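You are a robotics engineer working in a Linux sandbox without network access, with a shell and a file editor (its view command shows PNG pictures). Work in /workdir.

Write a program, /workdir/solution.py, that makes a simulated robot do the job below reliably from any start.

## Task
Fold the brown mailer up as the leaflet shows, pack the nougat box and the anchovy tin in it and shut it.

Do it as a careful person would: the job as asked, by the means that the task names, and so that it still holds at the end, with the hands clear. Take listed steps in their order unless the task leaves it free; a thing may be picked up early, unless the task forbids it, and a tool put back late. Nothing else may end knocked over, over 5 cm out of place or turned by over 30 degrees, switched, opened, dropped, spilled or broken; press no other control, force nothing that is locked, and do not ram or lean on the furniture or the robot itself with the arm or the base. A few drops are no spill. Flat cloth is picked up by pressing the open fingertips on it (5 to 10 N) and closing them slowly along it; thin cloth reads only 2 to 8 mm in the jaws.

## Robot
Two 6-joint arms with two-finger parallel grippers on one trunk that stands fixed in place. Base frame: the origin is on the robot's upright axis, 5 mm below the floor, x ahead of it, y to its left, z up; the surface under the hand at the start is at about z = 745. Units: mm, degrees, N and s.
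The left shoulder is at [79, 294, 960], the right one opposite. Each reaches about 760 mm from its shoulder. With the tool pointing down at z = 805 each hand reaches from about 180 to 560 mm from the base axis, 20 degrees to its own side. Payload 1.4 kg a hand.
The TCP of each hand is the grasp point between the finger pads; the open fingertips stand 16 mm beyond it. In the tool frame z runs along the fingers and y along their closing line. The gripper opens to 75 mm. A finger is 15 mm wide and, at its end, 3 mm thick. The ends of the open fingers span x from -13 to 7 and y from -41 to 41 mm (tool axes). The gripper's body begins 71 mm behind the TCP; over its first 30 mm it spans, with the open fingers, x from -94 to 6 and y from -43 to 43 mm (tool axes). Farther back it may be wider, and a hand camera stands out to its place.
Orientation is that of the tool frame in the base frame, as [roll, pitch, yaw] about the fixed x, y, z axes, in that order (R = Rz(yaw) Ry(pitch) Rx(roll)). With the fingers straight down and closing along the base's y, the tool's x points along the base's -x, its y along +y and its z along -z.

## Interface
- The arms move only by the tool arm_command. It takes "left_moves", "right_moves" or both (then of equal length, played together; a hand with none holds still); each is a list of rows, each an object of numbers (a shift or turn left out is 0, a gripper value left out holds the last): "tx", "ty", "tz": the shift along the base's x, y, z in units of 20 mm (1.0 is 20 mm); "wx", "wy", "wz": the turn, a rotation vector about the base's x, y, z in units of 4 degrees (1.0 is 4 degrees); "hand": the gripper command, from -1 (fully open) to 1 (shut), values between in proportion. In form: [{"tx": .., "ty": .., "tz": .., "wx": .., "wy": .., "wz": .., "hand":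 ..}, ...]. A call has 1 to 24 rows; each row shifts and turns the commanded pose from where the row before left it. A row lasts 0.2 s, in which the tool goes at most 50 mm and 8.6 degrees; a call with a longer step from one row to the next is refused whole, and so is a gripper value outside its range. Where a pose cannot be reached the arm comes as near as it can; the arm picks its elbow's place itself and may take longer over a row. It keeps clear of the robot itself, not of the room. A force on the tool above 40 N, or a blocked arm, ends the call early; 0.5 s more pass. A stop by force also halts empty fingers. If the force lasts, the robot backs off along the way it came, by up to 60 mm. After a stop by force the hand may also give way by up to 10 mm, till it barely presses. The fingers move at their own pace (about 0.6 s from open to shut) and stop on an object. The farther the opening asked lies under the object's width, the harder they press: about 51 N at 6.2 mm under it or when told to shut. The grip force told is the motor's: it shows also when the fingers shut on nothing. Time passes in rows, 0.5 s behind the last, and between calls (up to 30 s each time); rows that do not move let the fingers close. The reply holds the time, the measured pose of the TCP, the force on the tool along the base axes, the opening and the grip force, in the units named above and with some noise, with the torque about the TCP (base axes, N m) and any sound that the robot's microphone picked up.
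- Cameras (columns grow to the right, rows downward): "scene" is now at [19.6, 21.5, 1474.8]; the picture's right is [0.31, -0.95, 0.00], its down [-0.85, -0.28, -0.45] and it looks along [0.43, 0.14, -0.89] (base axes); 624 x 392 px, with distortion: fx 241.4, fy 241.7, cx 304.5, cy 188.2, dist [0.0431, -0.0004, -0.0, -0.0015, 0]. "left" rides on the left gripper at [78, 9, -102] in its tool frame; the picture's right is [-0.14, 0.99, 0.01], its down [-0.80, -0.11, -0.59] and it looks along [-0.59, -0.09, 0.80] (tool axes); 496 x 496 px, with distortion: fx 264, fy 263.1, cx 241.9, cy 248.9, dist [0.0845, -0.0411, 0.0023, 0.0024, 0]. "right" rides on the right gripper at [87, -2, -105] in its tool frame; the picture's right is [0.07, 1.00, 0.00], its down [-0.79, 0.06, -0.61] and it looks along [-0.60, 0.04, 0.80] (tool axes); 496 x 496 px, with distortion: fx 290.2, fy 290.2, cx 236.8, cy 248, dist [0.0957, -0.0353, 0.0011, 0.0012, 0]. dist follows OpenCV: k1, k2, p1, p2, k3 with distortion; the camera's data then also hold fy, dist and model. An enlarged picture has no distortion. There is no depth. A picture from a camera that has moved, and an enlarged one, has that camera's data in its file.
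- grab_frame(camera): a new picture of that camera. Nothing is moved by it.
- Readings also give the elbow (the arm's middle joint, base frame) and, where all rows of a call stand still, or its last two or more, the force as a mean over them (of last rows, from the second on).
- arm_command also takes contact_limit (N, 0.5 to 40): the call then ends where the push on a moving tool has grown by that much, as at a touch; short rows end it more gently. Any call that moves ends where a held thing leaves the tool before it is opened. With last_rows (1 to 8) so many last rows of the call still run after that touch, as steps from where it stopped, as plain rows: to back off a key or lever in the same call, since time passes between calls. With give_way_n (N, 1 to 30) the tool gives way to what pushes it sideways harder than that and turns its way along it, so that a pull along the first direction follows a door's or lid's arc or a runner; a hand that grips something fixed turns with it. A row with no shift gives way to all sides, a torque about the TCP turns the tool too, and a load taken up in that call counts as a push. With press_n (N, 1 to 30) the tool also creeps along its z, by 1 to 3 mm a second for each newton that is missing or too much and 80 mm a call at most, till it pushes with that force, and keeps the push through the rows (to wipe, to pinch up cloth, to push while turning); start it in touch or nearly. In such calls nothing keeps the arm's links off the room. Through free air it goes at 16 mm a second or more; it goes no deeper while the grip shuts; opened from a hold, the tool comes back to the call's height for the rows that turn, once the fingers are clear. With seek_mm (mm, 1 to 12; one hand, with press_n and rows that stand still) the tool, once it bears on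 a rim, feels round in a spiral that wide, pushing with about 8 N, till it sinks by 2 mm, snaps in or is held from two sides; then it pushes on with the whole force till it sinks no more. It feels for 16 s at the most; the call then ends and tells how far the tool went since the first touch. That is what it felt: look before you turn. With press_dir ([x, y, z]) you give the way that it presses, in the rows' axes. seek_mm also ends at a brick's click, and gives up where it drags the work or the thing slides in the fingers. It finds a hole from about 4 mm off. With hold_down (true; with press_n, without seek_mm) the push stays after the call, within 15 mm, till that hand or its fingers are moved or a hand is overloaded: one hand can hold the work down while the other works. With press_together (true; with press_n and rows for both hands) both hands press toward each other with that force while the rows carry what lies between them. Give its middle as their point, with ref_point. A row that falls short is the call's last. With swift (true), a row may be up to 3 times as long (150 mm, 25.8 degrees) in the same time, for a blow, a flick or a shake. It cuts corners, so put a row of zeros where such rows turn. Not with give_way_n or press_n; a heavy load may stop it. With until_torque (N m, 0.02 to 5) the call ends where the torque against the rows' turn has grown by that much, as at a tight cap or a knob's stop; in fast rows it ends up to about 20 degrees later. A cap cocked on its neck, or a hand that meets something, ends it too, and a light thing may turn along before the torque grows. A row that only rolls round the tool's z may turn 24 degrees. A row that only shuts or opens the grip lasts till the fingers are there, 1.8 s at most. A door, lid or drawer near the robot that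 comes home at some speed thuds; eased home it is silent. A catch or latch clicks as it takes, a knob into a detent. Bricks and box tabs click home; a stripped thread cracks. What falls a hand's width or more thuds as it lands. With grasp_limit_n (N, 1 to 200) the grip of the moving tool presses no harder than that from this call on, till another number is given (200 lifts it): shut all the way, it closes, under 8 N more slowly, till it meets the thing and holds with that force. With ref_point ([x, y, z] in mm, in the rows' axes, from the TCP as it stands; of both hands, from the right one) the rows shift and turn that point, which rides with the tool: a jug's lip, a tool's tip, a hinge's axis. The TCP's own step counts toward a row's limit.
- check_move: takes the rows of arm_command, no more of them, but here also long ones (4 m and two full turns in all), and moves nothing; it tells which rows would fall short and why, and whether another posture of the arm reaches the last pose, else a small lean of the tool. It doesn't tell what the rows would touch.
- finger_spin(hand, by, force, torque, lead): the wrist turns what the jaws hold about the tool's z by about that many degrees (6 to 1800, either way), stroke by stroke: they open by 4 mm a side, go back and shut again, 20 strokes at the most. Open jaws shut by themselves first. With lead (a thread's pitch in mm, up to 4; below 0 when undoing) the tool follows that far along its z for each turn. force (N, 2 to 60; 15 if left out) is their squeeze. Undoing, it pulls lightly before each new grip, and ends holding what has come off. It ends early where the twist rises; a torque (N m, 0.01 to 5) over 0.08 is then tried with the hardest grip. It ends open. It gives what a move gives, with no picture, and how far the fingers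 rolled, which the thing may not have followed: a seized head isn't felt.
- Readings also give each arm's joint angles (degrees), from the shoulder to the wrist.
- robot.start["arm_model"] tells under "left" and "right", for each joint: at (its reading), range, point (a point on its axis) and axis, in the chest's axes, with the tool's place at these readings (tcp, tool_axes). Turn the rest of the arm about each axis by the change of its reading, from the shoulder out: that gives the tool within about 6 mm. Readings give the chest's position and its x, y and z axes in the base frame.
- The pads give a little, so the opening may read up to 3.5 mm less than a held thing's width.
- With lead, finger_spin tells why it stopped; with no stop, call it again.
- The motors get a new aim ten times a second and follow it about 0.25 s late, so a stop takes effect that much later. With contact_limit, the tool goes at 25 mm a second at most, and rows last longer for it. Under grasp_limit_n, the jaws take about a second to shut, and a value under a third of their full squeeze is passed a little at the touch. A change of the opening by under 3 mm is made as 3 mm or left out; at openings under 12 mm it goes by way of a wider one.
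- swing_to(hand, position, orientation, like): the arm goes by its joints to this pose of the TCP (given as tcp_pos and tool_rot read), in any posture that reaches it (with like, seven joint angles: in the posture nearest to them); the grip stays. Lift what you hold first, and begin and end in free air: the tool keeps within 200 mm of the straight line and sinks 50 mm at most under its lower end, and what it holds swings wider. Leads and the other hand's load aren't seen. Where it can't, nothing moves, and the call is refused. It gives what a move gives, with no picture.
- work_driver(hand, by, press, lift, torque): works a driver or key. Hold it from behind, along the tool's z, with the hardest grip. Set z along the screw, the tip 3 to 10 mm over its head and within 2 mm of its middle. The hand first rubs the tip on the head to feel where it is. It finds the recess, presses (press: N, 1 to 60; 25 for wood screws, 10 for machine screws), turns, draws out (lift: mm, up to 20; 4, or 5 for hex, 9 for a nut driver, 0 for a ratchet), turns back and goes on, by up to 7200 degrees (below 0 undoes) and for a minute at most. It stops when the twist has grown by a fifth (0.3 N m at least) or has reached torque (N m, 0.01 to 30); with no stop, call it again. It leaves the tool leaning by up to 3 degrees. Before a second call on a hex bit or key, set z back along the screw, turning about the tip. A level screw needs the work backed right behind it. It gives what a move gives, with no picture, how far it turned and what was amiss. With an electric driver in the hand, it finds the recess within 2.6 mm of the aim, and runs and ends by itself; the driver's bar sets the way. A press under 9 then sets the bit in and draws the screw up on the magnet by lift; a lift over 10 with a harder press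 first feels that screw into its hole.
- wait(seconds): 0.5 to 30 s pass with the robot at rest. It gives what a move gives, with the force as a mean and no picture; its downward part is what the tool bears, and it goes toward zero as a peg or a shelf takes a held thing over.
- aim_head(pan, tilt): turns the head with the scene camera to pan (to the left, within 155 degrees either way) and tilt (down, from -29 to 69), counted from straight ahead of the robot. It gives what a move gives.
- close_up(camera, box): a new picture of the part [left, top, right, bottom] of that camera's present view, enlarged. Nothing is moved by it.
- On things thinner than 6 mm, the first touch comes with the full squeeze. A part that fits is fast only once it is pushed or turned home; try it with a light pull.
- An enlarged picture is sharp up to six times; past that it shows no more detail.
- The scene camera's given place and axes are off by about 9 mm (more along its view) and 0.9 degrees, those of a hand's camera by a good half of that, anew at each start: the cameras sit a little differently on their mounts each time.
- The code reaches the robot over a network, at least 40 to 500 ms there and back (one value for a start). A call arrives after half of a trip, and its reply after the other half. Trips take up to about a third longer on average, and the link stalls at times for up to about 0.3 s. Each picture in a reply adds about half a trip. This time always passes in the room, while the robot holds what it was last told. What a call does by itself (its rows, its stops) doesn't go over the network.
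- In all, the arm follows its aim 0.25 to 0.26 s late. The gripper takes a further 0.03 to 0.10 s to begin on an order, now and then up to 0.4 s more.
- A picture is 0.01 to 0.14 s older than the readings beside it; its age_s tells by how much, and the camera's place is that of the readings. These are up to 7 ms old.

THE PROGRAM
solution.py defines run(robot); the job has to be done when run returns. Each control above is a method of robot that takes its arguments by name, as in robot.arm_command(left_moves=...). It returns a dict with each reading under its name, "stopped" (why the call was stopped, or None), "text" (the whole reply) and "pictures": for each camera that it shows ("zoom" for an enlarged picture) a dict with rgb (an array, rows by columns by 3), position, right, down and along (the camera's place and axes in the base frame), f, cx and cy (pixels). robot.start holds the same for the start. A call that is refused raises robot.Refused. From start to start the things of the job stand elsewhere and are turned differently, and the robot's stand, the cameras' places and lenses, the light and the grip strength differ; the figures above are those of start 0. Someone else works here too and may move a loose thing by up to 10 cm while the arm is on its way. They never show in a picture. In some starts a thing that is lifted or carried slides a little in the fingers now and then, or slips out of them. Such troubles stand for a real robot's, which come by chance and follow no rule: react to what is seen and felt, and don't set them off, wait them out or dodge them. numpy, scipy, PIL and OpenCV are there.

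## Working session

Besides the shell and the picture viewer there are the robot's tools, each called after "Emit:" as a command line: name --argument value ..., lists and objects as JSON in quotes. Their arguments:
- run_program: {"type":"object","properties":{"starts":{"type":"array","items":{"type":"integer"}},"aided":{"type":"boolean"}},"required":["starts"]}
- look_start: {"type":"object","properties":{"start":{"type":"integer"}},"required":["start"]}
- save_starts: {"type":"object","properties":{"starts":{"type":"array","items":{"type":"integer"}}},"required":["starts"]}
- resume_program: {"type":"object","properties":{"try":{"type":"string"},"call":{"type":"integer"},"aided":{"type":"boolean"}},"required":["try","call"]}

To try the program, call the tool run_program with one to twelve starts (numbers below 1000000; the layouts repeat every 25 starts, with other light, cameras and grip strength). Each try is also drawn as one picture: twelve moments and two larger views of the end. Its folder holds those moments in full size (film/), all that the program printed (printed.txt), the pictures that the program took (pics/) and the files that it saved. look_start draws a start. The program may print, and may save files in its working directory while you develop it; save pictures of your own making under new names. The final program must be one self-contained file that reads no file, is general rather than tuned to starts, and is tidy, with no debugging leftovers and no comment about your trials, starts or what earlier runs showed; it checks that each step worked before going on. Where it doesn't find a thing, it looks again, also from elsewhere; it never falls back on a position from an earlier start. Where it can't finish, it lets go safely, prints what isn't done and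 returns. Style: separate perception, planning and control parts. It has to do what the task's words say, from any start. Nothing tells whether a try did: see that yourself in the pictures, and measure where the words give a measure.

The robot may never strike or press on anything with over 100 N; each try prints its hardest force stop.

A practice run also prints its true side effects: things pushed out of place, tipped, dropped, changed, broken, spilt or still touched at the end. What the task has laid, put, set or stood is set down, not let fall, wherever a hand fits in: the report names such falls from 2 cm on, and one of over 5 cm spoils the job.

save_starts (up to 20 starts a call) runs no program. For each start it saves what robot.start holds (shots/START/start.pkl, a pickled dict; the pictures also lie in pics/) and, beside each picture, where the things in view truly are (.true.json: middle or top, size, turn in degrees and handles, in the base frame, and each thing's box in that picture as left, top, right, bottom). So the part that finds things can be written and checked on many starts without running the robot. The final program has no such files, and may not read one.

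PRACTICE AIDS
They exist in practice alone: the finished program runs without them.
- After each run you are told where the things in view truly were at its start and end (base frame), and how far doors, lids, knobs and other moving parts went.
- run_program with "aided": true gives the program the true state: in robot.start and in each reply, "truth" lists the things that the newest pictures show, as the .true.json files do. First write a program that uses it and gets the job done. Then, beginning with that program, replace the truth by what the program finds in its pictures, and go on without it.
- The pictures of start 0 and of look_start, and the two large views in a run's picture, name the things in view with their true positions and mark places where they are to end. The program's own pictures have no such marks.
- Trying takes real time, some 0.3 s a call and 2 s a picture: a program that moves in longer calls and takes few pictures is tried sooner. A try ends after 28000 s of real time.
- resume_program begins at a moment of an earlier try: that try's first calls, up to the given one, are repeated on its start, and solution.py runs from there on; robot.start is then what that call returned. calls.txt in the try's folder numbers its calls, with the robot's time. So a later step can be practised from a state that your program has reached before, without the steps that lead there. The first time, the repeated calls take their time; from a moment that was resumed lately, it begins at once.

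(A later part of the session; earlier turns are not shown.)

```bash
cd /workdir && cat src/b_perception.py
```

```text
# ======================================================================================
# Perception
# ======================================================================================

def blur(image, sigma):
    return cv2.GaussianBlur(image, (0, 0), sigma)


def sample(image, pixels):
    pixels = np.float32(pixels)
    return cv2.remap(image, pixels[..., 0], pixels[..., 1], cv2.INTER_LINEAR)


def fill(image, polygons, value):
    for polygon in polygons:
        cv2.fillPoly(image, [np.int32(np.clip(polygon, -4000, 4000) * 16)], value, shift=4)
    return image


def grow(mask, radius):
    return cv2.dilate(np.uint8(mask), cv2.getStructuringElement(cv2.MORPH_ELLIPSE, (2 * radius + 1,) * 2)) > 0


def tint(rgb, first, second):
    """How much stronger one colour is than another, whatever the brightness."""
    return np.log((rgb[..., first] + 8) / (rgb[..., second] + 8))


@dataclass
class View:
    """A picture without distortion, and the camera's place and axes."""
    rgb: np.ndarray
    K: np.ndarray
    p: np.ndarray
    R: np.ndarray

    @classmethod
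    def of(cls, picture):
        K = np.array([[picture["f"], 0, picture["cx"]], [0, picture.get("fy", picture["f"]), picture["cy"]], [0, 0, 1]])
        rgb = np.float32(picture["rgb"])
        if "dist" in picture:
            rgb = cv2.undistort(rgb, K, vec(*picture["dist"]))
        axes = np.column_stack([picture[key] for key in ("right", "down", "along")])
        return cls(rgb, K, vec(*picture["position"]), Rotation.from_matrix(axes).as_matrix())

    def remounted(self, mount):
        """The same picture with the camera shifted and turned in its own axes."""
        return replace(self, p=self.p + self.R @ mount[:3], R=self.R @ rot(mount[3:]))

    def on_arm(self, model, q):
        """A hand camera's picture with the camera where the arm's model puts it."""
        (p0, R0), (tip, R) = forward(model.hand, q), model.pose(q)
        return replace(self, p=tip + R @ ((self.p - p0) @ R0 - FINGERTIP), R=R @ R0.T @ self.R).remounted(model.mount)

    def mount_of(self, other):
        return np.r_[(other.p - self.p) @ self.R, rotvec(self.R.T @ other.R)]

    def project(self, points):
        rays = (points - self.p) @ self.R @ self.K.T
        return rays[..., :2] / np.maximum(rays[..., 2:], 1e-3)

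    def on_level(self, height):
        """The point at this height that each pixel sees."""
        v, u = np.indices(self.rgb.shape[:2])
        rays = np.dstack([u, v, np.ones_like(u)]) @ (self.R @ np.linalg.inv(self.K)).T
        return self.p + rays * (height - self.p[2]) / np.minimum(rays[..., 2:], -0.01)

    def shows(self, pixels, margin=4):
        return np.all((pixels > margin) & (pixels < vec(*self.rgb.shape[1::-1]) - 1 - margin), axis=-1)


@dataclass
class Grid:
    """A raster on a level plane. Its columns run along x and its rows along y."""
    centre: np.ndarray
    extent: tuple
    cell: float

    def __post_init__(self):
        x, y = (np.arange(-int(side / 2 / self.cell), int(side / 2 / self.cell) + 1) * self.cell for side in self.extent)
        self.points = self.centre + x[None, :, None] * X + y[:, None, None] * Y

    def pixels(self, points):
        return (points - self.points[0, 0])[..., :2] / self.cell

    def mask(self, polygons):
        return fill(np.zeros(self.points.shape[:2], np.uint8), map(self.pixels, polygons), 1) > 0

    def picture(self, view, image=None):
        return sample(view.rgb if image is None else image, view.project(self.points))


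# --- Finding things by shape and colour

def match_shape(grid, image, shape, rim, yaws, allowed=True):
    """The contrast, place and turn at which a shape is most above the rim round it."""
    size = 2 * (max(np.linalg.norm(polygon, axis=1).max() for polygon in shape) + rim + grid.cell)
    stamp, best = Grid(np.zeros(3), (size, size), grid.cell), (-np.inf,)
    for yaw in yaws:
        inside = stamp.mask([polygon @ rot(yaw * Z).T for polygon in shape])
        around = grow(inside, int(round(rim / grid.cell))) & ~inside
        contrast = allowed * cv2.filter2D(image, -1, np.float32(inside / inside.sum() - around / around.sum()))
        index = np.unravel_index(contrast.argmax(), contrast.shape)
        if contrast[index] > best[0]:
            best = (contrast[index], grid.points[index], yaw)
    return best


def find_blank(view, height):
    grid = Grid(vec(480, 0, height), (900, 1400), 5)
    contrast, centre, yaw = match_shape(grid, tint(grid.picture(view), 0, 2), [panel.outline for panel in PANELS.values()],
                                        20, range(-180, 180, 4))
    return Mailer(centre, yaw) if contrast > 0.15 else None


def find_packet(view, name, around, extent, cell, table=None):
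    """Looks for a packet that stands at the height of a point and within some extent round it."""
    ware = WARES[name]
    grid = Grid(around + ware.size[2] * Z, extent, cell)
    allowed = view.shows(view.project(grid.points), 10) & (table is None or table.support(grid.points) > -10)
    image = tint(grid.picture(view), *ware.channels)
    image = np.tanh(np.maximum(image - np.median(image[allowed]) - 0.05, 0) / 0.4)
    yaw = match_shape(grid, image, ware.marks, 5, range(0, 180, 4), allowed)[2]
    contrast, top, yaw = match_shape(grid, image, ware.marks, 5, range(yaw - 3, yaw + 4), allowed)
    find_packet.contrast = contrast
    if contrast < 0.5 / cell:
        return None
    for _ in range(2):
        top, yaw = fit_label(view, ware, top, yaw)
    return Packet(name, top - ware.size[2] * Z, yaw)


def fit_label(view, ware, top, yaw):
    """Shifts and turns a packet a little, till its own sides and its label's lie on edges in the picture."""
    patch, shifts = Grid(np.zeros(3), (190, 80), 0.5), np.arange(-14, 14.1, 0.5)
    scales = 1 + ware.variation * np.linspace(-1, 1, 25)[:, None]

    def fit(turn):
        R = rot(turn * Z)
        colour = blur(np.log(sample(view.rgb, view.project(top + patch.points @ R.T)) + 25), 1.2)
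        strength, shift = 0, np.zeros(3)
        for axis in (0, 1):
            steps = np.tanh(np.linalg.norm(np.gradient(colour, axis=1 - axis), axis=2) / 0.15)
            within = abs(patch.points[..., 1 - axis]) < ware.label[1 - axis] / 2
            profile = (steps * within).sum(axis=axis) / within.sum(axis=axis)
            places = np.unique(patch.points[..., axis])
            sides = np.outer((-0.5, 0.5), (ware.label[axis], ware.size[axis])).reshape(4, 1, 1) * scales
            fits = np.log(np.interp(shifts + sides, places, profile) + 0.05).sum(axis=0).max(axis=0)
            strength, shift[axis] = strength + fits.max(), shifts[fits.argmax()]
        return strength, top + R @ shift, turn

    return max(map(fit, yaw + np.arange(-2, 3)), key=lambda result: result[0])[1:]


class Table:
    """The speckled top: how far it reaches, and what stands on it or beside it."""

    def __init__(self, views, mailer):
        self.height = mailer.centre[2] - CARD / 2
        self.grid = grid = Grid(vec(470, 0, self.height), (780, 1400), 5)
        speckle, brown = np.zeros((2, *grid.points.shape[:2]), np.float32)
        for view in views:
            light = view.rgb.mean(axis=2)
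            shown = view.shows(view.project(grid.points))
            speckle[shown] = grid.picture(view, ndimage.median_filter(blur(abs(blur(light, 1) - blur(light, 2.5)), 1), 13))[shown]
            brown[shown] = grid.picture(view, tint(blur(view.rgb, 2), 0, 2))[shown]
        blank = grow(grid.mask(mailer.outlines()), 3)
        ring = grow(blank, 6) & ~blank
        level = speckle / np.median(speckle[ring])
        bare = (level > 0.5) & (level < 2.3) & (abs(brown - np.median(brown[ring])) < 0.13)
        parts, _ = ndimage.label(grow(~grow(~(bare | blank), 4), 4))
        self.open = parts == np.bincount(parts[blank]).argmax()
        hull = cv2.convexHull(np.argwhere(grow(~grow(~self.open | blank, 3), 3))[:, ::-1].astype(np.int32))
        self.top = fill(np.zeros(blank.shape, np.uint8), [hull], 1) > 0
        self.depth = self.signed_distance(self.top)
        self.clear_of([])

    def signed_distance(self, mask):
        return self.grid.cell * np.float32(ndimage.distance_transform_edt(mask) - ndimage.distance_transform_edt(~mask))

    def clear_of(self, packets):
        """Takes all that is not open table, save these packets and the air in front of the table, for an obstacle."""
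        self.open |= grow(self.grid.mask([packet.rim for packet in packets]), 5)
        in_front = np.cumsum(self.depth > 40, axis=1) == 0
        in_front &= ~in_front[:, -1:] & (self.grid.points[..., 0] > 110)
        self.distance = self.signed_distance(~grow(~grow(self.open | in_front, 6), 6))

    def lookup(self, image, points):
        return ndimage.map_coordinates(image, self.grid.pixels(np.atleast_2d(points)).T[::-1], order=1, mode="nearest").T

    def support(self, points):
        """How far points lie inside the table's edge."""
        return self.lookup(self.depth, points)

    def room(self, points):
        """How far points lie from the nearest obstacle."""
        return self.lookup(self.distance, points)


# --- The mailer's edges in a picture

class Blank:
    """Points along the panels' outlines, and a raster that tells which panel lies where."""
    grid = Grid(vec(0, 80, 0), (470, 420), 0.5)

    def __init__(self):
        self.labels = np.full(self.grid.points.shape[:2], -1, np.int32)
        rows = []
        for index, panel in enumerate(PANELS.values()):
            self.labels[self.grid.mask([panel.outline])] = index
            for a, b in zip(panel.outline, np.roll(panel.outline, -1, 0)):
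                count = int(np.linalg.norm(b - a) / 4.5)
                rows += [(index, a + (i + 0.5) / count * (b - a), np.cross(unit(b - a), Z)) for i in range(count)]
        self.panel, self.point, self.normal = map(np.array, zip(*rows))
        neighbour = self.label_at(self.point + 0.8 * self.normal)
        self.crease = np.where(neighbour < 0, 0, np.maximum(neighbour, self.panel))  # 0 for a cut edge
        self.carries = np.array([[name in carried_by(crease) for crease in CREASES] for name in PANELS])

    def label_at(self, points):
        x, y = np.moveaxis(np.clip(self.grid.pixels(points) + 0.5, 0, vec(*self.labels.shape[::-1]) - 1).astype(int), -1, 0)
        return self.labels[y, x]


BLANK = Blank()
PLATFORM_SHADE = 215  # up to this x the robot's own platform hides the table from the head


@dataclass
class Edges:
    """Points on the mailer's visible edges."""
    panel: np.ndarray
    point: np.ndarray
    pixel: np.ndarray
    across: np.ndarray  # the direction across the edge in the picture, away from the panel
    gain: np.ndarray  # pixels in that direction for each mm along x, y and z
    length: np.ndarray
    fluted: np.ndarray  # the cut through the card's flutes is seen
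    outer: np.ndarray  # there is no card beyond it

    @property
    def share(self):
        """The lengths, shared out where several edges fall on one line in the picture."""
        pairs = cKDTree(self.pixel).query_pairs(9, output_type="ndarray")
        i, j = np.r_[pairs, pairs[:, ::-1]].T
        apart = self.pixel[j] - self.pixel[i]
        near = (1 - np.linalg.norm(apart, axis=1) / 9) * np.exp(-(np.sum(apart * self.across[i], axis=1) / 4.5) ** 2)
        return self.length / np.maximum(1, (self.length + np.bincount(i, near * self.length[j], len(self.length))) / 9)


class CardPicture:
    """What a view shows of brown card, and how well a state of the mailer fits that."""

    def __init__(self, view, mailer, table=None):
        self.view = view
        rgb = blur(view.rgb, 1.0)
        brown = tint(blur(rgb, 1.5), 0, 2)
        near = grow(self.silhouette(mailer), 30) & (rgb.max(axis=2) > 30)
        split = brown[near].mean()
        for _ in range(4):
            split = (np.median(brown[near & (brown <= split)]) + np.median(brown[near & (brown >= split)])) / 2
        grey = np.median(rgb[near & (brown <= split)], axis=0)
        warmth = rgb[..., 0] - rgb[..., 2] * grey[0] / grey[2]
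        warmth /= np.median(warmth[near & (brown >= split)])
        light = blur(view.rgb[..., 0] + view.rgb[..., 1], 0.6)
        zigzag = np.sqrt(np.maximum(cv2.cornerMinEigenVal(light / np.median(light[near & (brown >= split)]), 3), 0))
        self.card, self.screened = np.float32(brown > split - 0.05), np.zeros_like(brown)
        if table:
            below = view.on_level(table.height)
            self.card[(table.support(below) < 0) | (table.room(below) < 0)] = 0.5
            self.screened[below[..., 0] < PLATFORM_SHADE] = 1
        on_card = np.clip(4 * blur(warmth, 2), 0, 1)
        shading = np.gradient(np.log(blur(light, 0.9) + 40))[::-1]
        self.features = [*np.gradient(warmth)[::-1], *(on_card * feature for feature in (*shading, blur(zigzag, 1.2)))]

    def silhouette(self, mailer):
        outlines = [self.view.project(outline) for outline in mailer.outlines()]
        return fill(np.zeros(self.view.rgb.shape[:2], np.uint8), outlines, 1)

    def edges(self, mailer, silhouette=None):
        view, own = self.view, BLANK.panel
        R, t = map(np.array, zip(*mailer.placements().values()))
        middle = np.einsum("nij,nj->ni", R[own], BLANK.point) + t[own]
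        outward = np.einsum("nij,nj->ni", R[own], BLANK.normal)
        sight = (view.p - middle) / np.linalg.norm(view.p - middle, axis=1, keepdims=True)
        face = np.sign(np.sum(R[own, :, 2] * sight, axis=1))
        bend = face * vec(0, *(mailer.angles[name] for name in CREASES))[BLANK.crease]
        cut_seen = (BLANK.crease == 0) * np.sum(outward * sight, axis=1)
        fluted = (cut_seen > 0.55) & (abs(BLANK.normal[:, 1]) > 0.8)
        lit_cut = (cut_seen > 0) * np.clip(1.5 * outward[:, 2], 0, 1)
        point = middle + CARD / 2 * ((face * np.where(fluted, 0, 1 - 2 * lit_cut))[:, None] * R[own, :, 2]
                                     - np.clip(bend / 90, -0.7, 1)[:, None] * outward)
        pixel = view.project(point)
        along = view.project(point + np.cross(R[own, :, 2], outward)) - pixel
        length = np.linalg.norm(along, axis=1) + 1e-9
        across = along[:, ::-1] * (1, -1) / length[:, None]
        across *= np.sign(np.sum(across * (view.project(point + outward) - pixel), axis=1))[:, None]
        rows = view.K @ view.R.T
        gain = (across @ rows[:2] - np.sum(across * pixel, axis=1)[:, None] * rows[2]) / ((point - view.p) @ rows[2])[:, None]

        eye, local = (view.p - t)[:, None] @ R, (point + 4 * sight - t[:, None]) @ R
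        index, hidden = np.arange(len(R))[:, None], np.zeros(len(own), bool)
        for level in (-CARD / 2, CARD / 2):
            share = (eye[..., 2] - level) / (eye[..., 2] - local[..., 2] + 1e-9)
            hit = BLANK.label_at(eye + share[..., None] * (local - eye)) == index
            hidden |= np.any(hit & (share > 0) & (share < 1) & (index != own), axis=0)
        keep = ~hidden & view.shows(pixel) & ((BLANK.crease == 0) | (abs(bend) > 35))
        silhouette = self.silhouette(mailer) if silhouette is None else silhouette
        beyond = sample(silhouette, pixel[:, None] + vec(3.5, 6)[:, None] * across[:, None])
        slit = (BLANK.crease == 0) & (abs(BLANK.point[:, 1]) < 58) & (abs(BLANK.point[:, 1]) > 55) & beyond.any(axis=1)
        keep &= (fluted | ~slit) & (sample(self.screened, pixel[None])[0] == 0)
        return Edges(*(a[keep] for a in (own, point, pixel, across, gain, 4.5 * length, fluted, ~beyond.any(axis=1))))

    def response(self, edges, offsets):
        """How much the picture looks like each edge, at these offsets across it. A clear edge gives 1 or more."""
        pixels = edges.pixel[:, None] + offsets[:, None] * edges.across[:, None]
        values = np.dstack([sample(feature, pixels) for feature in self.features])
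        drop = -np.sum(values[..., :2] * edges.across[:, None], axis=2)
        step = abs(np.sum(values[..., 2:4] * edges.across[:, None], axis=2))
        return np.where(edges.fluted[:, None], values[..., 4] / 0.07, np.where(edges.outer[:, None], drop / 0.1, step / 0.06))

    def locate(self, edges, reach):
        """The offset of the best match for each edge, and a weight for it."""
        offsets = np.arange(-reach - 1, reach + 1.1, 0.5)
        response = self.response(edges, offsets)
        best = np.argmax(response * (1 - 0.5 * (offsets / (reach + 1)) ** 2), axis=1)
        inner = np.clip(best, 1, len(offsets) - 2)
        a, b, c = (response[np.arange(len(best)), inner + i] for i in (-1, 0, 1))
        fraction = np.clip(0.25 * (a - c) / np.minimum(a - 2 * b + c, -1e-6), -0.7, 0.7)
        return offsets[inner] + fraction, (best == inner) * np.clip(1.5 * b - 0.5, 0, 1) * np.where(edges.outer | edges.fluted, 1, 0.3)

    def support(self, edges):
        return np.clip(self.response(edges, vec(-1.4, 0, 1.4)).max(axis=1), 0, 1)

    def score(self, mailer):
        """The length of the edges that the picture bears out, and the card that the silhouette covers."""
        silhouette = self.silhouette(mailer)
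        edges = self.edges(mailer, silhouette)
        covered = cv2.countNonZero(silhouette) * (2 * cv2.mean(self.card, silhouette)[0] - 1)
        return np.sum(edges.share * (self.support(edges) - 0.6)) + covered / 12


def robust_step(slopes, offsets, weights, scale, spreads, errors):
    """The step that best explains the offsets, without straying from a guess by many times its spread."""
    step = np.zeros(len(spreads))
    for narrowing in (4, 2, 1, 1, 1):
        trust = weights / ((narrowing * scale) ** 2 + (offsets - slopes @ step) ** 2) / 10
        information = slopes.T @ (trust[:, None] * slopes)
        step = np.linalg.solve(information + np.diag(spreads ** -2.0), slopes.T @ (trust * offsets) - errors / spreads ** 2)
    return step, information


def locate_camera(view, mailer, reaches=(40, 30, 20, 12, 7, 4, 2, 2)):
    """The view with the camera where the mailer's edges put it, how well they fix it, and the share that fits."""
    picture = CardPicture(view, mailer)
    for reach in reaches:
        now, edges = picture.view, picture.edges(mailer)
        slopes = -np.c_[edges.gain @ now.R, np.radians(np.cross(edges.point - now.p, edges.gain)) @ now.R]
        step, information = robust_step(slopes, *picture.locate(edges, reach), reach / 6, np.repeat([30.0, 4.0], 3), view.mount_of(now))
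        picture.view = now.remounted(step)
    return picture.view, information, picture.support(picture.edges(mailer)).mean()


def refine(picture, guess, locked=()):
    """Moves the mailer and its creases onto the edges in the pictures."""
    def values(mailer):
        return vec(*mailer.centre[:2], mailer.yaw, *(mailer.angles[name] for name in CREASES))

    mailer = guess
    spreads = vec(20, 20, 10, *(0.5 if name in locked else 8 for name in CREASES))
    for reach in (10, 6, 4, 2.5, 2):
        placed, edges = mailer.placements(), picture.edges(mailer)
        axes = np.array([placed[name][0] @ PANELS[name].axis for name in CREASES])
        hinges = np.array([placed[name][0] @ PANELS[name].crease + placed[name][1] for name in CREASES])
        moment = np.radians(np.cross(edges.point - mailer.centre, edges.gain))
        folds = moment @ axes.T + edges.gain @ np.radians(np.cross(hinges - mailer.centre, axes)).T
        slopes = np.c_[edges.gain[:, :2], moment[:, 2], folds * BLANK.carries[edges.panel]]
        step, _ = robust_step(slopes, *picture.locate(edges, reach), reach / 5, spreads, values(mailer) - values(guess))
        x, y, yaw, *angles = values(mailer) + step
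        mailer = Mailer(vec(x, y, guess.centre[2]), yaw, dict(zip(CREASES, angles)))
    return mailer


def slid_onto_card(picture, guess):
    """The guess, slid and turned over the table to where its silhouette best covers the card."""
    view, fits = picture.view, []
    card = cv2.resize(picture.card, None, fx=0.25, fy=0.25, interpolation=cv2.INTER_AREA)
    card = cv2.copyMakeBorder(card, 36, 36, 36, 36, cv2.BORDER_CONSTANT, value=0.5)
    slopes = (view.project(guess.centre + [X, Y]) - view.project(guess.centre)).T
    for turn in range(-40, 41, 4):
        turned = replace(guess, yaw=guess.yaw + turn)
        inside = picture.silhouette(turned)[2::4, 2::4]
        _, fit, _, place = cv2.minMaxLoc(cv2.matchTemplate(card - 0.5, np.float32(2.0 * inside - grow(inside, 4)), cv2.TM_CCORR))
        fits.append((fit, replace(turned, centre=guess.centre + vec(*np.linalg.solve(slopes, 4 * (vec(*place) - 36)), 0))))
    return max(fits, key=lambda pair: pair[0])[1]


def other_folds(mailer, crease):
    """Series of states with one crease at other angles. In the second the next panel keeps its direction."""
    following = [name for name in CREASES if PANELS[name].parent == crease and PANELS[name].axis @ PANELS[crease].axis > 0.9]
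    for counter in [[]] + [following] * len(following):
        states = [mailer.folded({crease: angle, **{name: mailer.angles[name] + mailer.angles[crease] - angle for name in counter}})
                  for angle in range(-90, 150, 4)]
        yield [state for state in states if np.vstack(state.outlines())[:, 2].min() > mailer.centre[2] - 12]


def track(picture, guesses, moved=(), locked=()):
    """The state of the mailer that best fits the picture, and the share of its edges that are borne out."""
    def merit(mailer):
        return picture.score(mailer) - min(sum(abs(mailer.angles[name] - guess.angles[name]) for name in CREASES) for guess in guesses) / 2

    best = max((refine(picture, start, locked) for guess in guesses for start in (guess, slid_onto_card(picture, guess))), key=merit)
    for _ in range(3):
        before = merit(best)
        for index, crease in enumerate(CREASES):
            edges = picture.edges(best)
            own = BLANK.carries[edges.panel, index]
            doubtful = np.sum((edges.length * (0.75 - picture.support(edges)))[own]) > 0
            if crease in moved or doubtful and crease not in locked:
                starts = [max(states, key=merit) for states in other_folds(best, crease) if states]
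                best = max([best] + [refine(picture, start, locked) for start in starts], key=merit)
        if merit(best) < before + 15:
            break
    edges = picture.edges(best)
    return best, np.average(picture.support(edges), weights=edges.length)


# --- Calibration

def calibrate(model, sightings, blank):
    """The arm's model that best explains its camera's pictures of the flat blank, and each picture's misfit."""
    spreads = np.repeat([3, 20, 1.5, 6, 0.6], [6, 3, 4, 3, 3])
    slack = np.diag(np.repeat([1.0, 0.2], 3) ** 2)
    fixes = []
    for view, q in sightings:
        located, information, support = locate_camera(view.on_arm(model, q), blank)
        if support > 0.45:
            covariance = np.linalg.inv(information + 1e-6 * np.eye(6)) + slack
            fixes.append((view, q, located, np.linalg.inv(np.linalg.cholesky(covariance))))

    def model_of(x):
        return ArmModel(model.hand, *np.split(x * spreads, (6, 9, 13)))

    def errors(x):
        trial = model_of(x)
        return np.concatenate([x] + [weigh @ located.mount_of(view.on_arm(trial, q)) for view, q, located, weigh in fixes])

    fit = least_squares(errors, np.r_[model.offsets, model.shift, model.flex, model.mount] / spreads, loss="soft_l1", f_scale=2, max_nfev=10)
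    return model_of(fit.x), np.sqrt(np.mean(fit.fun[len(spreads):].reshape(-1, 6) ** 2, axis=1))


class Eyes:
    """Takes pictures and gives them the cameras' true places."""

    def __init__(self, body):
        self.body, self.mount, self.frame = body, np.zeros(6), None

    def aim(self, pan=5, tilt=62):
        self.body.call("aim_head", pan=pan, tilt=tilt)

    def whole(self):
        self.frame = View.of(self.body.call("grab_frame", camera="scene")["pictures"]["scene"])
        return self.frame.remounted(self.mount)

    def zoom(self, points, margin=30):
        pixels = self.frame.remounted(self.mount).project(np.reshape(points, (-1, 1, 3)) + rectangle(2 * margin, 2 * margin))
        size = vec(*self.frame.rgb.shape[1::-1])
        box = np.r_[np.clip(pixels.min(axis=(0, 1)), 0, size - 40), np.clip(pixels.max(axis=(0, 1)), 40, size)]
        return View.of(self.body.call("close_up", camera="scene", box=box.tolist())["pictures"]["zoom"]).remounted(self.mount)

    def sighting(self, arm):
        self.body.wait(0.5)
        return View.of(self.body.call("grab_frame", camera=arm.hand)["pictures"][arm.hand]), arm.joints

    def from_hand(self, arm):
        view, q = self.sighting(arm)
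        return view.on_arm(arm.model, q)

    def level_on(self, guess):
        """Corrects the head camera's tilt by the flat blank. Gives the blank's place, or None if it doesn't fit."""
        view = self.zoom(np.vstack(guess.outlines()))
        located, _, support = locate_camera(view, guess)
        if support < 0.7:
            return None
        turn = rotvec(view.R @ located.R.T)[2]
        self.mount = self.frame.mount_of(replace(view, R=rot(turn * Z) @ located.R))
        return Mailer(view.p + rot(turn * Z) @ (guess.centre - located.p), guess.yaw + turn)
```

```bash
cd /workdir && cat src/c_planning.py src/d_control.py
```

```text
# ======================================================================================
# Planning
# ======================================================================================

class Trouble(Exception):
    """A step could not be done or did not work."""


@dataclass
class Way:
    """A waypoint of the point midway between the fingertips. What is None stays as it was."""
    p: np.ndarray = None
    R: np.ndarray = None
    force: np.ndarray = None  # what the hand is to exert there
    torque: np.ndarray = None
    width: float = None
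    speed: float = 25  # mm a row
    turn: float = 6  # degrees a row
    rows: int = 1
    by_joints: bool = False

    def back(self, distance, **changes):
        return replace(self, p=self.p - distance * self.R[:, 2], **changes)

    def above(self, height, **changes):
        return replace(self, p=self.p + height * Z, **changes)


SLACK = dict(force=np.zeros(3), torque=np.zeros(3))
READY = {"left": vec(290, 350, 950), "right": vec(290, -240, 950)}

ROLLED = {"outer wall": 90, "wall top": 76, "inner wall": 103, "front ear": 90, "back ear": 90}


def on_side(side, angles):
    return {f"{side} {name}": angle for name, angle in angles.items()}


def tilted(hand, lean=0, pitch=0, yaw=0):
    """The tool's axes with the wrist leant to the hand's own side and pitched toward the robot."""
    return rot(-SIDE[hand] * lean * X) @ rot(-pitch * Y) @ rot(SIDE[hand] * yaw * Z) @ DOWN


def viewpoints(hand, blank):
    """Poses like those of the work, from which the hand's camera sees the blank."""
    for lean, pitch, yaw, distance in ((0, 0, 0, 330), (15, 15, 0, 330), (35, 15, 0, 290), (55, 22, 0, 330), (50, 15, -20, 400),
                                       (20, 28, 0, 300), (0, 30, 0, 300), (-12, 12, -20, 230), (0, 5, -50, 210),
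                                       (20, 10, 40, 230), (25, 5, 75, 260), (5, 22, 75, 230)):
        R = tilted(hand, lean, pitch, yaw)
        tip = blank.at(0, 40, 0) + 50 * SIDE[hand] * Y - R @ (vec(82, 0, -120) + distance * unit(vec(-0.25, 0, 1)))
        yield Way(vec(np.clip(tip[0], 290, 410), max(tip[1], -240), tip[2]), R, width=0)


def shortfall(values, least):
    return np.maximum(0, least - values)


def choose_stations(table, blank):
    """Where the mailer is to stand for raising the long walls, for folding the sides, and for packing and shutting."""
    def best(xs, ys, yaw, cost):
        places = np.array([(x, y, blank.centre[2]) for x in xs for y in ys])
        return Mailer(places[np.argmin(cost(places))], yaw)

    turning = np.vstack([outline for yaw in np.linspace(wrap(blank.yaw), 0, 30) for outline in Mailer(np.zeros(3), yaw).outlines()])
    walls = best(range(335, 486, 10), range(50, 151, 10), 0, lambda places: (
        shortfall(table.support(places), 100) + shortfall(table.support(places + 274 * Y), 50)
        + shortfall(table.room(places[:, None] + turning).min(axis=1), 35)
        + shortfall(560 - 0.8 * places[:, 1], places[:, 0]) + 0.1 * np.linalg.norm(places[:, :2] - (405, 80), axis=1)))
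    sides = best(range(400, 461, 5), range(0, 51, 10), -90, lambda places: (
        shortfall(table.support(places), 95) + 0.1 * np.linalg.norm(places[:, :2] - (410, 0.3 * blank.centre[1]), axis=1)))
    packing = best(range(405, 451, 5), (10,), 0, lambda places: shortfall(table.support(places), 85) + 0.1 * places[:, 0])
    return walls, sides, packing


def workspace(table, blank, stations):
    """The distance of each cell of the table from what the mailer and the low parts of the hands will sweep."""
    walls, sides, packing = stations
    swept = [outline for t in np.linspace(0, 1, 20)
             for state in (replace(blank, centre=blank.centre + t * (walls.centre - blank.centre)),
                           replace(walls, yaw=t * wrap(blank.yaw))) for outline in state.outlines()]
    swept += [walls.centre + t * (sides.centre - walls.centre) + rectangle(450, 180) @ rot(-90 * t * Z).T for t in np.linspace(0, 1, 10)]
    swept += [walls.at(-60, 50, 0) + rectangle(210, 640), sides.at(0, -45, 0) + rectangle(750, 200), sides.centre + rectangle(500, 300),
              packing.centre + rectangle(240, 480)]
    return table.signed_distance(~table.grid.mask(swept))


def parking_places(table, room, packet, others):
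    """Places for a packet, from the one that is best out of the way."""
    feet = table.grid.points[::3, ::3].reshape(-1, 3)
    places = []
    for yaw in range(0, 180, 30):
        rim = feet[:, None] + Packet(packet.name, np.zeros(3), yaw).rim
        cost = (shortfall(table.lookup(room, rim).min(axis=1), 35) + 3 * shortfall(table.support(rim).min(axis=1), 25)
                + 3 * shortfall(table.room(rim).min(axis=1), 30) + 0.03 * np.linalg.norm(feet - packet.foot, axis=1)
                + 0.03 * abs(wrap(yaw - packet.yaw, 180))
                + sum(3 * shortfall(np.linalg.norm(feet - other.foot, axis=1), 160) for other in others))
        places += [(cost[i], Packet(packet.name, feet[i], yaw)) for i in np.flatnonzero(cost < 90)]
    return [place for _, place in sorted(places, key=lambda pair: pair[0])]


@dataclass
class Grasp:
    """A hold across a packet's long sides."""
    hand: str
    pitch: float
    yaws: list  # roughly, the tool's turn at each place where it takes or leaves the packet

    def way(self, packet, stage, **details):
        yaw = self.yaws[stage] + wrap(packet.yaw - self.yaws[stage], 180)
        return Way(packet.foot + 4.5 * Z, rot(yaw * Z) @ rot(-self.pitch * Y) @ DOWN, **details)


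def choose_grasp(models, table, start, end):
    """How easily a packet is reached at both places, and with which hand and hold."""
    def ease(model, pitch, yaw, packet):
        way = Grasp(model.hand, pitch, [yaw]).way(packet, 0)
        q, above = model.joints(way.p, way.R), model.joints(way.p + 45 * Z, way.R)
        if q is None or above is None:
            return -np.inf
        bulges = hand_bulges(model.hand, q) + model.shift
        room = table.room(bulges) + 0.4 * (bulges[:, 2] - table.height) - 35
        return min(12, *np.ravel([q, above] - JOINT_LOW), *np.ravel(JOINT_HIGH - [q, above])) - shortfall(room.min(), 25) / 3

    options = []
    for model in models:
        for pitch in (15, 22, 29, 8, 0):
            best = [max((ease(model, pitch, yaw, packet) + cos(yaw), yaw) for yaw in (packet.yaw, packet.yaw + 180)) for packet in (start, end)]
            options.append((min(best)[0] - abs(pitch - 15) / 10, Grasp(model.hand, pitch, [yaw for _, yaw in best])))
    return max(options, key=lambda pair: pair[0])


@dataclass
class Grip:
    """A hold on a panel's two faces: where the fingertips lie and point in the flat blank."""
    panel: str
    point: tuple
    direction: float
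    face: int  # 1 if the tool's y points out of the panel's inner face, else -1

    def way(self, mailer, **details):
        R, t = mailer.placement(self.panel)
        return Way(R @ vec(*self.point, 0) + t, R @ tool_frame(heading(self.direction), self.face * Z), **details)

    def path(self, first, last, force=None, torque=None, start=SLACK, step=5):
        """Carries the panel from one state of the mailer to another while the load changes evenly."""
        turn = wrap(last.yaw - first.yaw)
        change = {name: last.angles[name] - angle for name, angle in first.angles.items()}
        count = int(max(abs(turn), np.linalg.norm(last.centre - first.centre) / 3, *map(abs, change.values())) / step) + 1
        load = dict(force=np.zeros(3) if force is None else force, torque=np.zeros(3) if torque is None else torque)
        ways = []
        for t in np.arange(1, count + 1) / count:
            state = Mailer(first.centre + t * (last.centre - first.centre), first.yaw + t * turn,
                           {name: angle + t * change[name] for name, angle in first.angles.items()})
            ways.append(self.way(state, **{key: start[key] + t * (load[key] - start[key]) for key in load}))
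        return ways


@dataclass
class Push:
    """A fingertip that turns a panel about its crease by pushing on its outer face."""
    hinge: np.ndarray
    axis: np.ndarray
    lever: np.ndarray  # from the hinge to the fingertip while the panel lies flat

    @classmethod
    def on(cls, mailer, name, point):
        panel = PANELS[name]
        R, t = mailer.placement(panel.parent)
        tip = vec(*point, -CARD / 2 - 2.5)
        hinge = panel.crease + panel.axis * ((tip - panel.crease) @ panel.axis)
        return cls(R @ hinge + t, R @ panel.axis, R @ (tip - hinge))

    def at(self, angle):
        return self.hinge + rot(self.axis * angle) @ self.lever

    def onward(self, angle):
        return unit(np.cross(self.axis, self.at(angle) - self.hinge))

    def frame(self, angle):
        """The directions along the arc, away from the hinge and along the crease."""
        return np.column_stack([self.onward(angle), unit(self.at(angle) - self.hinge), self.axis])

    def lag(self, p, angle):
        now = self.angle_of(p)
        return (self.at(now) - p) @ self.frame(now) + np.radians(angle - now) * np.linalg.norm(self.lever) * X

    def angle_of(self, p):
        return 90 + atan2((p - self.hinge) @ self.onward(90), (p - self.hinge) @ self.onward(0))


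@dataclass
class Span:
    """Open jaws across a flat flap: one finger presses behind its crease, the other takes its edge."""
    pivot: np.ndarray
    outward: np.ndarray
    upright: np.ndarray
    depth: float

    @classmethod
    def across(cls, mailer, name, along=0.0):
        panel = PANELS[name]
        outward = mailer.axes @ panel.outward
        closing = outward * np.sign(outward[1])
        pivot = mailer.at(*(panel.crease - 7 * panel.outward + along * panel.axis + CARD / 2 * Z))
        return cls(pivot, outward, rot(-10 * closing) @ tool_frame(-Z, closing), max((panel.outline - panel.crease) @ panel.outward))

    def way(self, lean, opening, press=0.0, edge_press=0.0, **details):
        turn = rot(np.cross(self.outward, Z) * lean)
        half = turn @ self.outward * opening / 2
        return Way(self.pivot + half, turn @ self.upright, force=-(press + edge_press) * Z,
                   torque=np.cross(half / 1000, (press - edge_press) * Z), **details)

    def swing(self, first, last, opening, press, step=4.5):
        return [self.way(lean, opening, press) for lean in np.linspace(first, last, int(abs(last - first) / step) + 2)[1:]]


# ======================================================================================
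# Control
# ======================================================================================

class Arm:
    """Turns waypoints into command rows that allow for the joints' friction and softness."""

    def __init__(self, body, hand):
        self.body, self.hand, self.model = body, hand, ArmModel(hand)
        self.width = body.readings[f"{hand}_grip_width"]
        self.astray = False  # a move has fallen short, so the commanded pose is in doubt
        self.start_from(*self.read_pose())

    def start_from(self, p, R):
        self.command = (p, R)
        self.aim = inverse(self.hand, p, R)
        self.trend, self.load = np.zeros(6), np.zeros(6)

    def read_pose(self):
        readings = self.body.readings
        return (vec(*readings[f"{self.hand}_tcp_pos"]),
                Rotation.from_euler("xyz", readings[f"{self.hand}_tool_rot"], degrees=True).as_matrix())

    @property
    def joints(self):
        return inverse(self.hand, *self.read_pose())

    @property
    def opening(self):
        return self.body.readings[f"{self.hand}_grip_width"]

    @property
    def here(self):
        return Way(*self.model.pose(self.joints))

    @property
    def goal(self):
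        return Way(*self.model.pose(self.aim))

    @property
    def loaded(self):
        return dict(force=self.load[:3], torque=self.load[3:])

    def reach(self, p, R):
        q = self.model.joints(p, R)
        if q is None:
            raise Trouble(f"the {self.hand} hand cannot reach {np.round(p)}")
        return q

    def aloft(self, way, level):
        """The pose raised to a level, and drawn toward the ready pose as far as the arm's reach demands."""
        turn = rotvec(DOWN @ way.R.T)
        for t in np.linspace(0, 1, 41):
            raised = replace(way, p=vec(*(way.p + t * (READY[self.hand] - way.p))[:2], max(level, way.p[2])), R=rot(t * turn) @ way.R)
            if self.model.joints(raised.p, raised.R) is not None:
                return raised
        raise Trouble(f"the {self.hand} hand cannot get above {np.round(way.p)}")

    def samples(self, ways):
        """Joint angles, load and opening for each row along the waypoints."""
        samples = []
        (p0, R0), q0, load0, width0 = self.model.pose(self.aim), self.aim, self.load, self.width
        for way in ways:
            p, R = p0 if way.p is None else way.p, R0 if way.R is None else way.R
            load = np.r_[load0[:3] if way.force is None else way.force, load0[3:] if way.torque is None else way.torque]
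            width = width0 if way.width is None else way.width
            q, turn = q0 if way.p is None else self.reach(p, R), rotvec(R @ R0.T)
            count = max(way.rows, np.linalg.norm(p - p0) / way.speed, np.linalg.norm(turn) / way.turn,
                        way.by_joints * np.linalg.norm(q - q0) / 7)
            count = int(np.ceil(count))
            for t in np.arange(1, count + 1) / count:
                straight = None if way.by_joints else self.model.joints(p0 + t * (p - p0), rot(t * turn) @ R0)
                samples.append((q0 + t * (q - q0) if straight is None else straight, load0 + t * (load - load0), width0 + t * (width - width0)))
            p0, R0, q0, load0, width0 = p, R, q, load, width
        return samples

    def row(self, q, load, width):
        self.trend = np.clip(self.trend + (q - self.aim) / 0.12, -1, 1)
        self.aim, self.load, self.width = q, load, width
        lead = JOINT_FRICTION * self.trend - JOINT_SAG + np.degrees(jacobian(self.hand, q).T @ load / JOINT_STIFFNESS)
        p, R = forward(self.hand, np.clip(q + lead, JOINT_LOW + 0.7, JOINT_HIGH - 0.7))
        shift, turn = p - self.command[0], rotvec(R @ self.command[1].T)
        share = 1 / max(1, np.linalg.norm(shift) / 49, np.linalg.norm(turn) / 8.4)
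        shift, turn = share * shift, share * turn
        self.command = (self.command[0] + shift, rot(turn) @ self.command[1])
        values = (*shift / 20, *turn / 4, np.clip(1 - width / 37.5, -1, 1))
        return dict(zip(("tx", "ty", "tz", "wx", "wy", "wz", "hand"), map(float, values)))

    def move(self, *ways, **options):
        self.body.move({self: ways}, **options)

    def follow(self, ways, **options):
        self.body.follow({self: ways}, **options)


class Body:
    """The robot: its latest readings and its two arms."""

    def __init__(self, robot):
        self.robot, self.readings, self.clicks = robot, robot.start, 0
        self.arms = {hand: Arm(self, hand) for hand in SIDE}

    def call(self, control, **arguments):
        try:
            reply = getattr(self.robot, control)(**arguments)
        except self.robot.Refused as refusal:
            raise Trouble(f"{control} was refused: {refusal}") from None
        if "left_tcp_pos" in reply:
            self.readings = reply
        self.clicks += str(reply.get("heard")).count("click")
        return reply

    def wait(self, seconds):
        self.call("wait", seconds=seconds)

    def move(self, plans, **options):
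        """Plays the waypoints of one arm or of both together."""
        samples = {arm: arm.samples(ways) for arm, ways in plans.items()}
        length = max(map(len, samples.values()))
        for first in range(0, length, 24):
            rows = {f"{arm.hand}_moves": [arm.row(*s[min(i, len(s) - 1)]) for i in range(first, min(length, first + 24))]
                    for arm, s in samples.items()}
            reply = self.call("arm_command", **rows, **options)
            for arm in plans:
                arm.astray |= bool(reply["stopped"]) or f"{arm.hand} hand out of reach" in reply["text"]
            if reply["stopped"]:
                for arm in plans:
                    arm.start_from(*arm.read_pose())
                raise Trouble(f"the move was stopped: {reply['stopped']}")

    def follow(self, plans, most=6, **options):
        """Goes from waypoint to waypoint, and pushes harder the more a hand lags behind."""
        efforts = {arm: np.zeros(3) for arm in plans}
        for ways in zip(*plans.values()):
            for arm in plans:
                lag = arm.goal.p - arm.here.p
                efforts[arm] = np.clip(efforts[arm] + np.clip(0.15 * (lag - np.clip(lag, -1, 1)), -1.5, 1.5), -most, most)
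            self.move({arm: [replace(way, force=way.force + efforts[arm])] for arm, way in zip(plans, ways)}, **options)

    def swing(self, arm, p):
        """Swings through free air to a place, which also makes the commanded pose known exactly."""
        self.call("swing_to", hand=arm.hand, position=p.tolist(), orientation=[180, 0, 180])
        arm.start_from(p, DOWN)
        arm.astray = False
```

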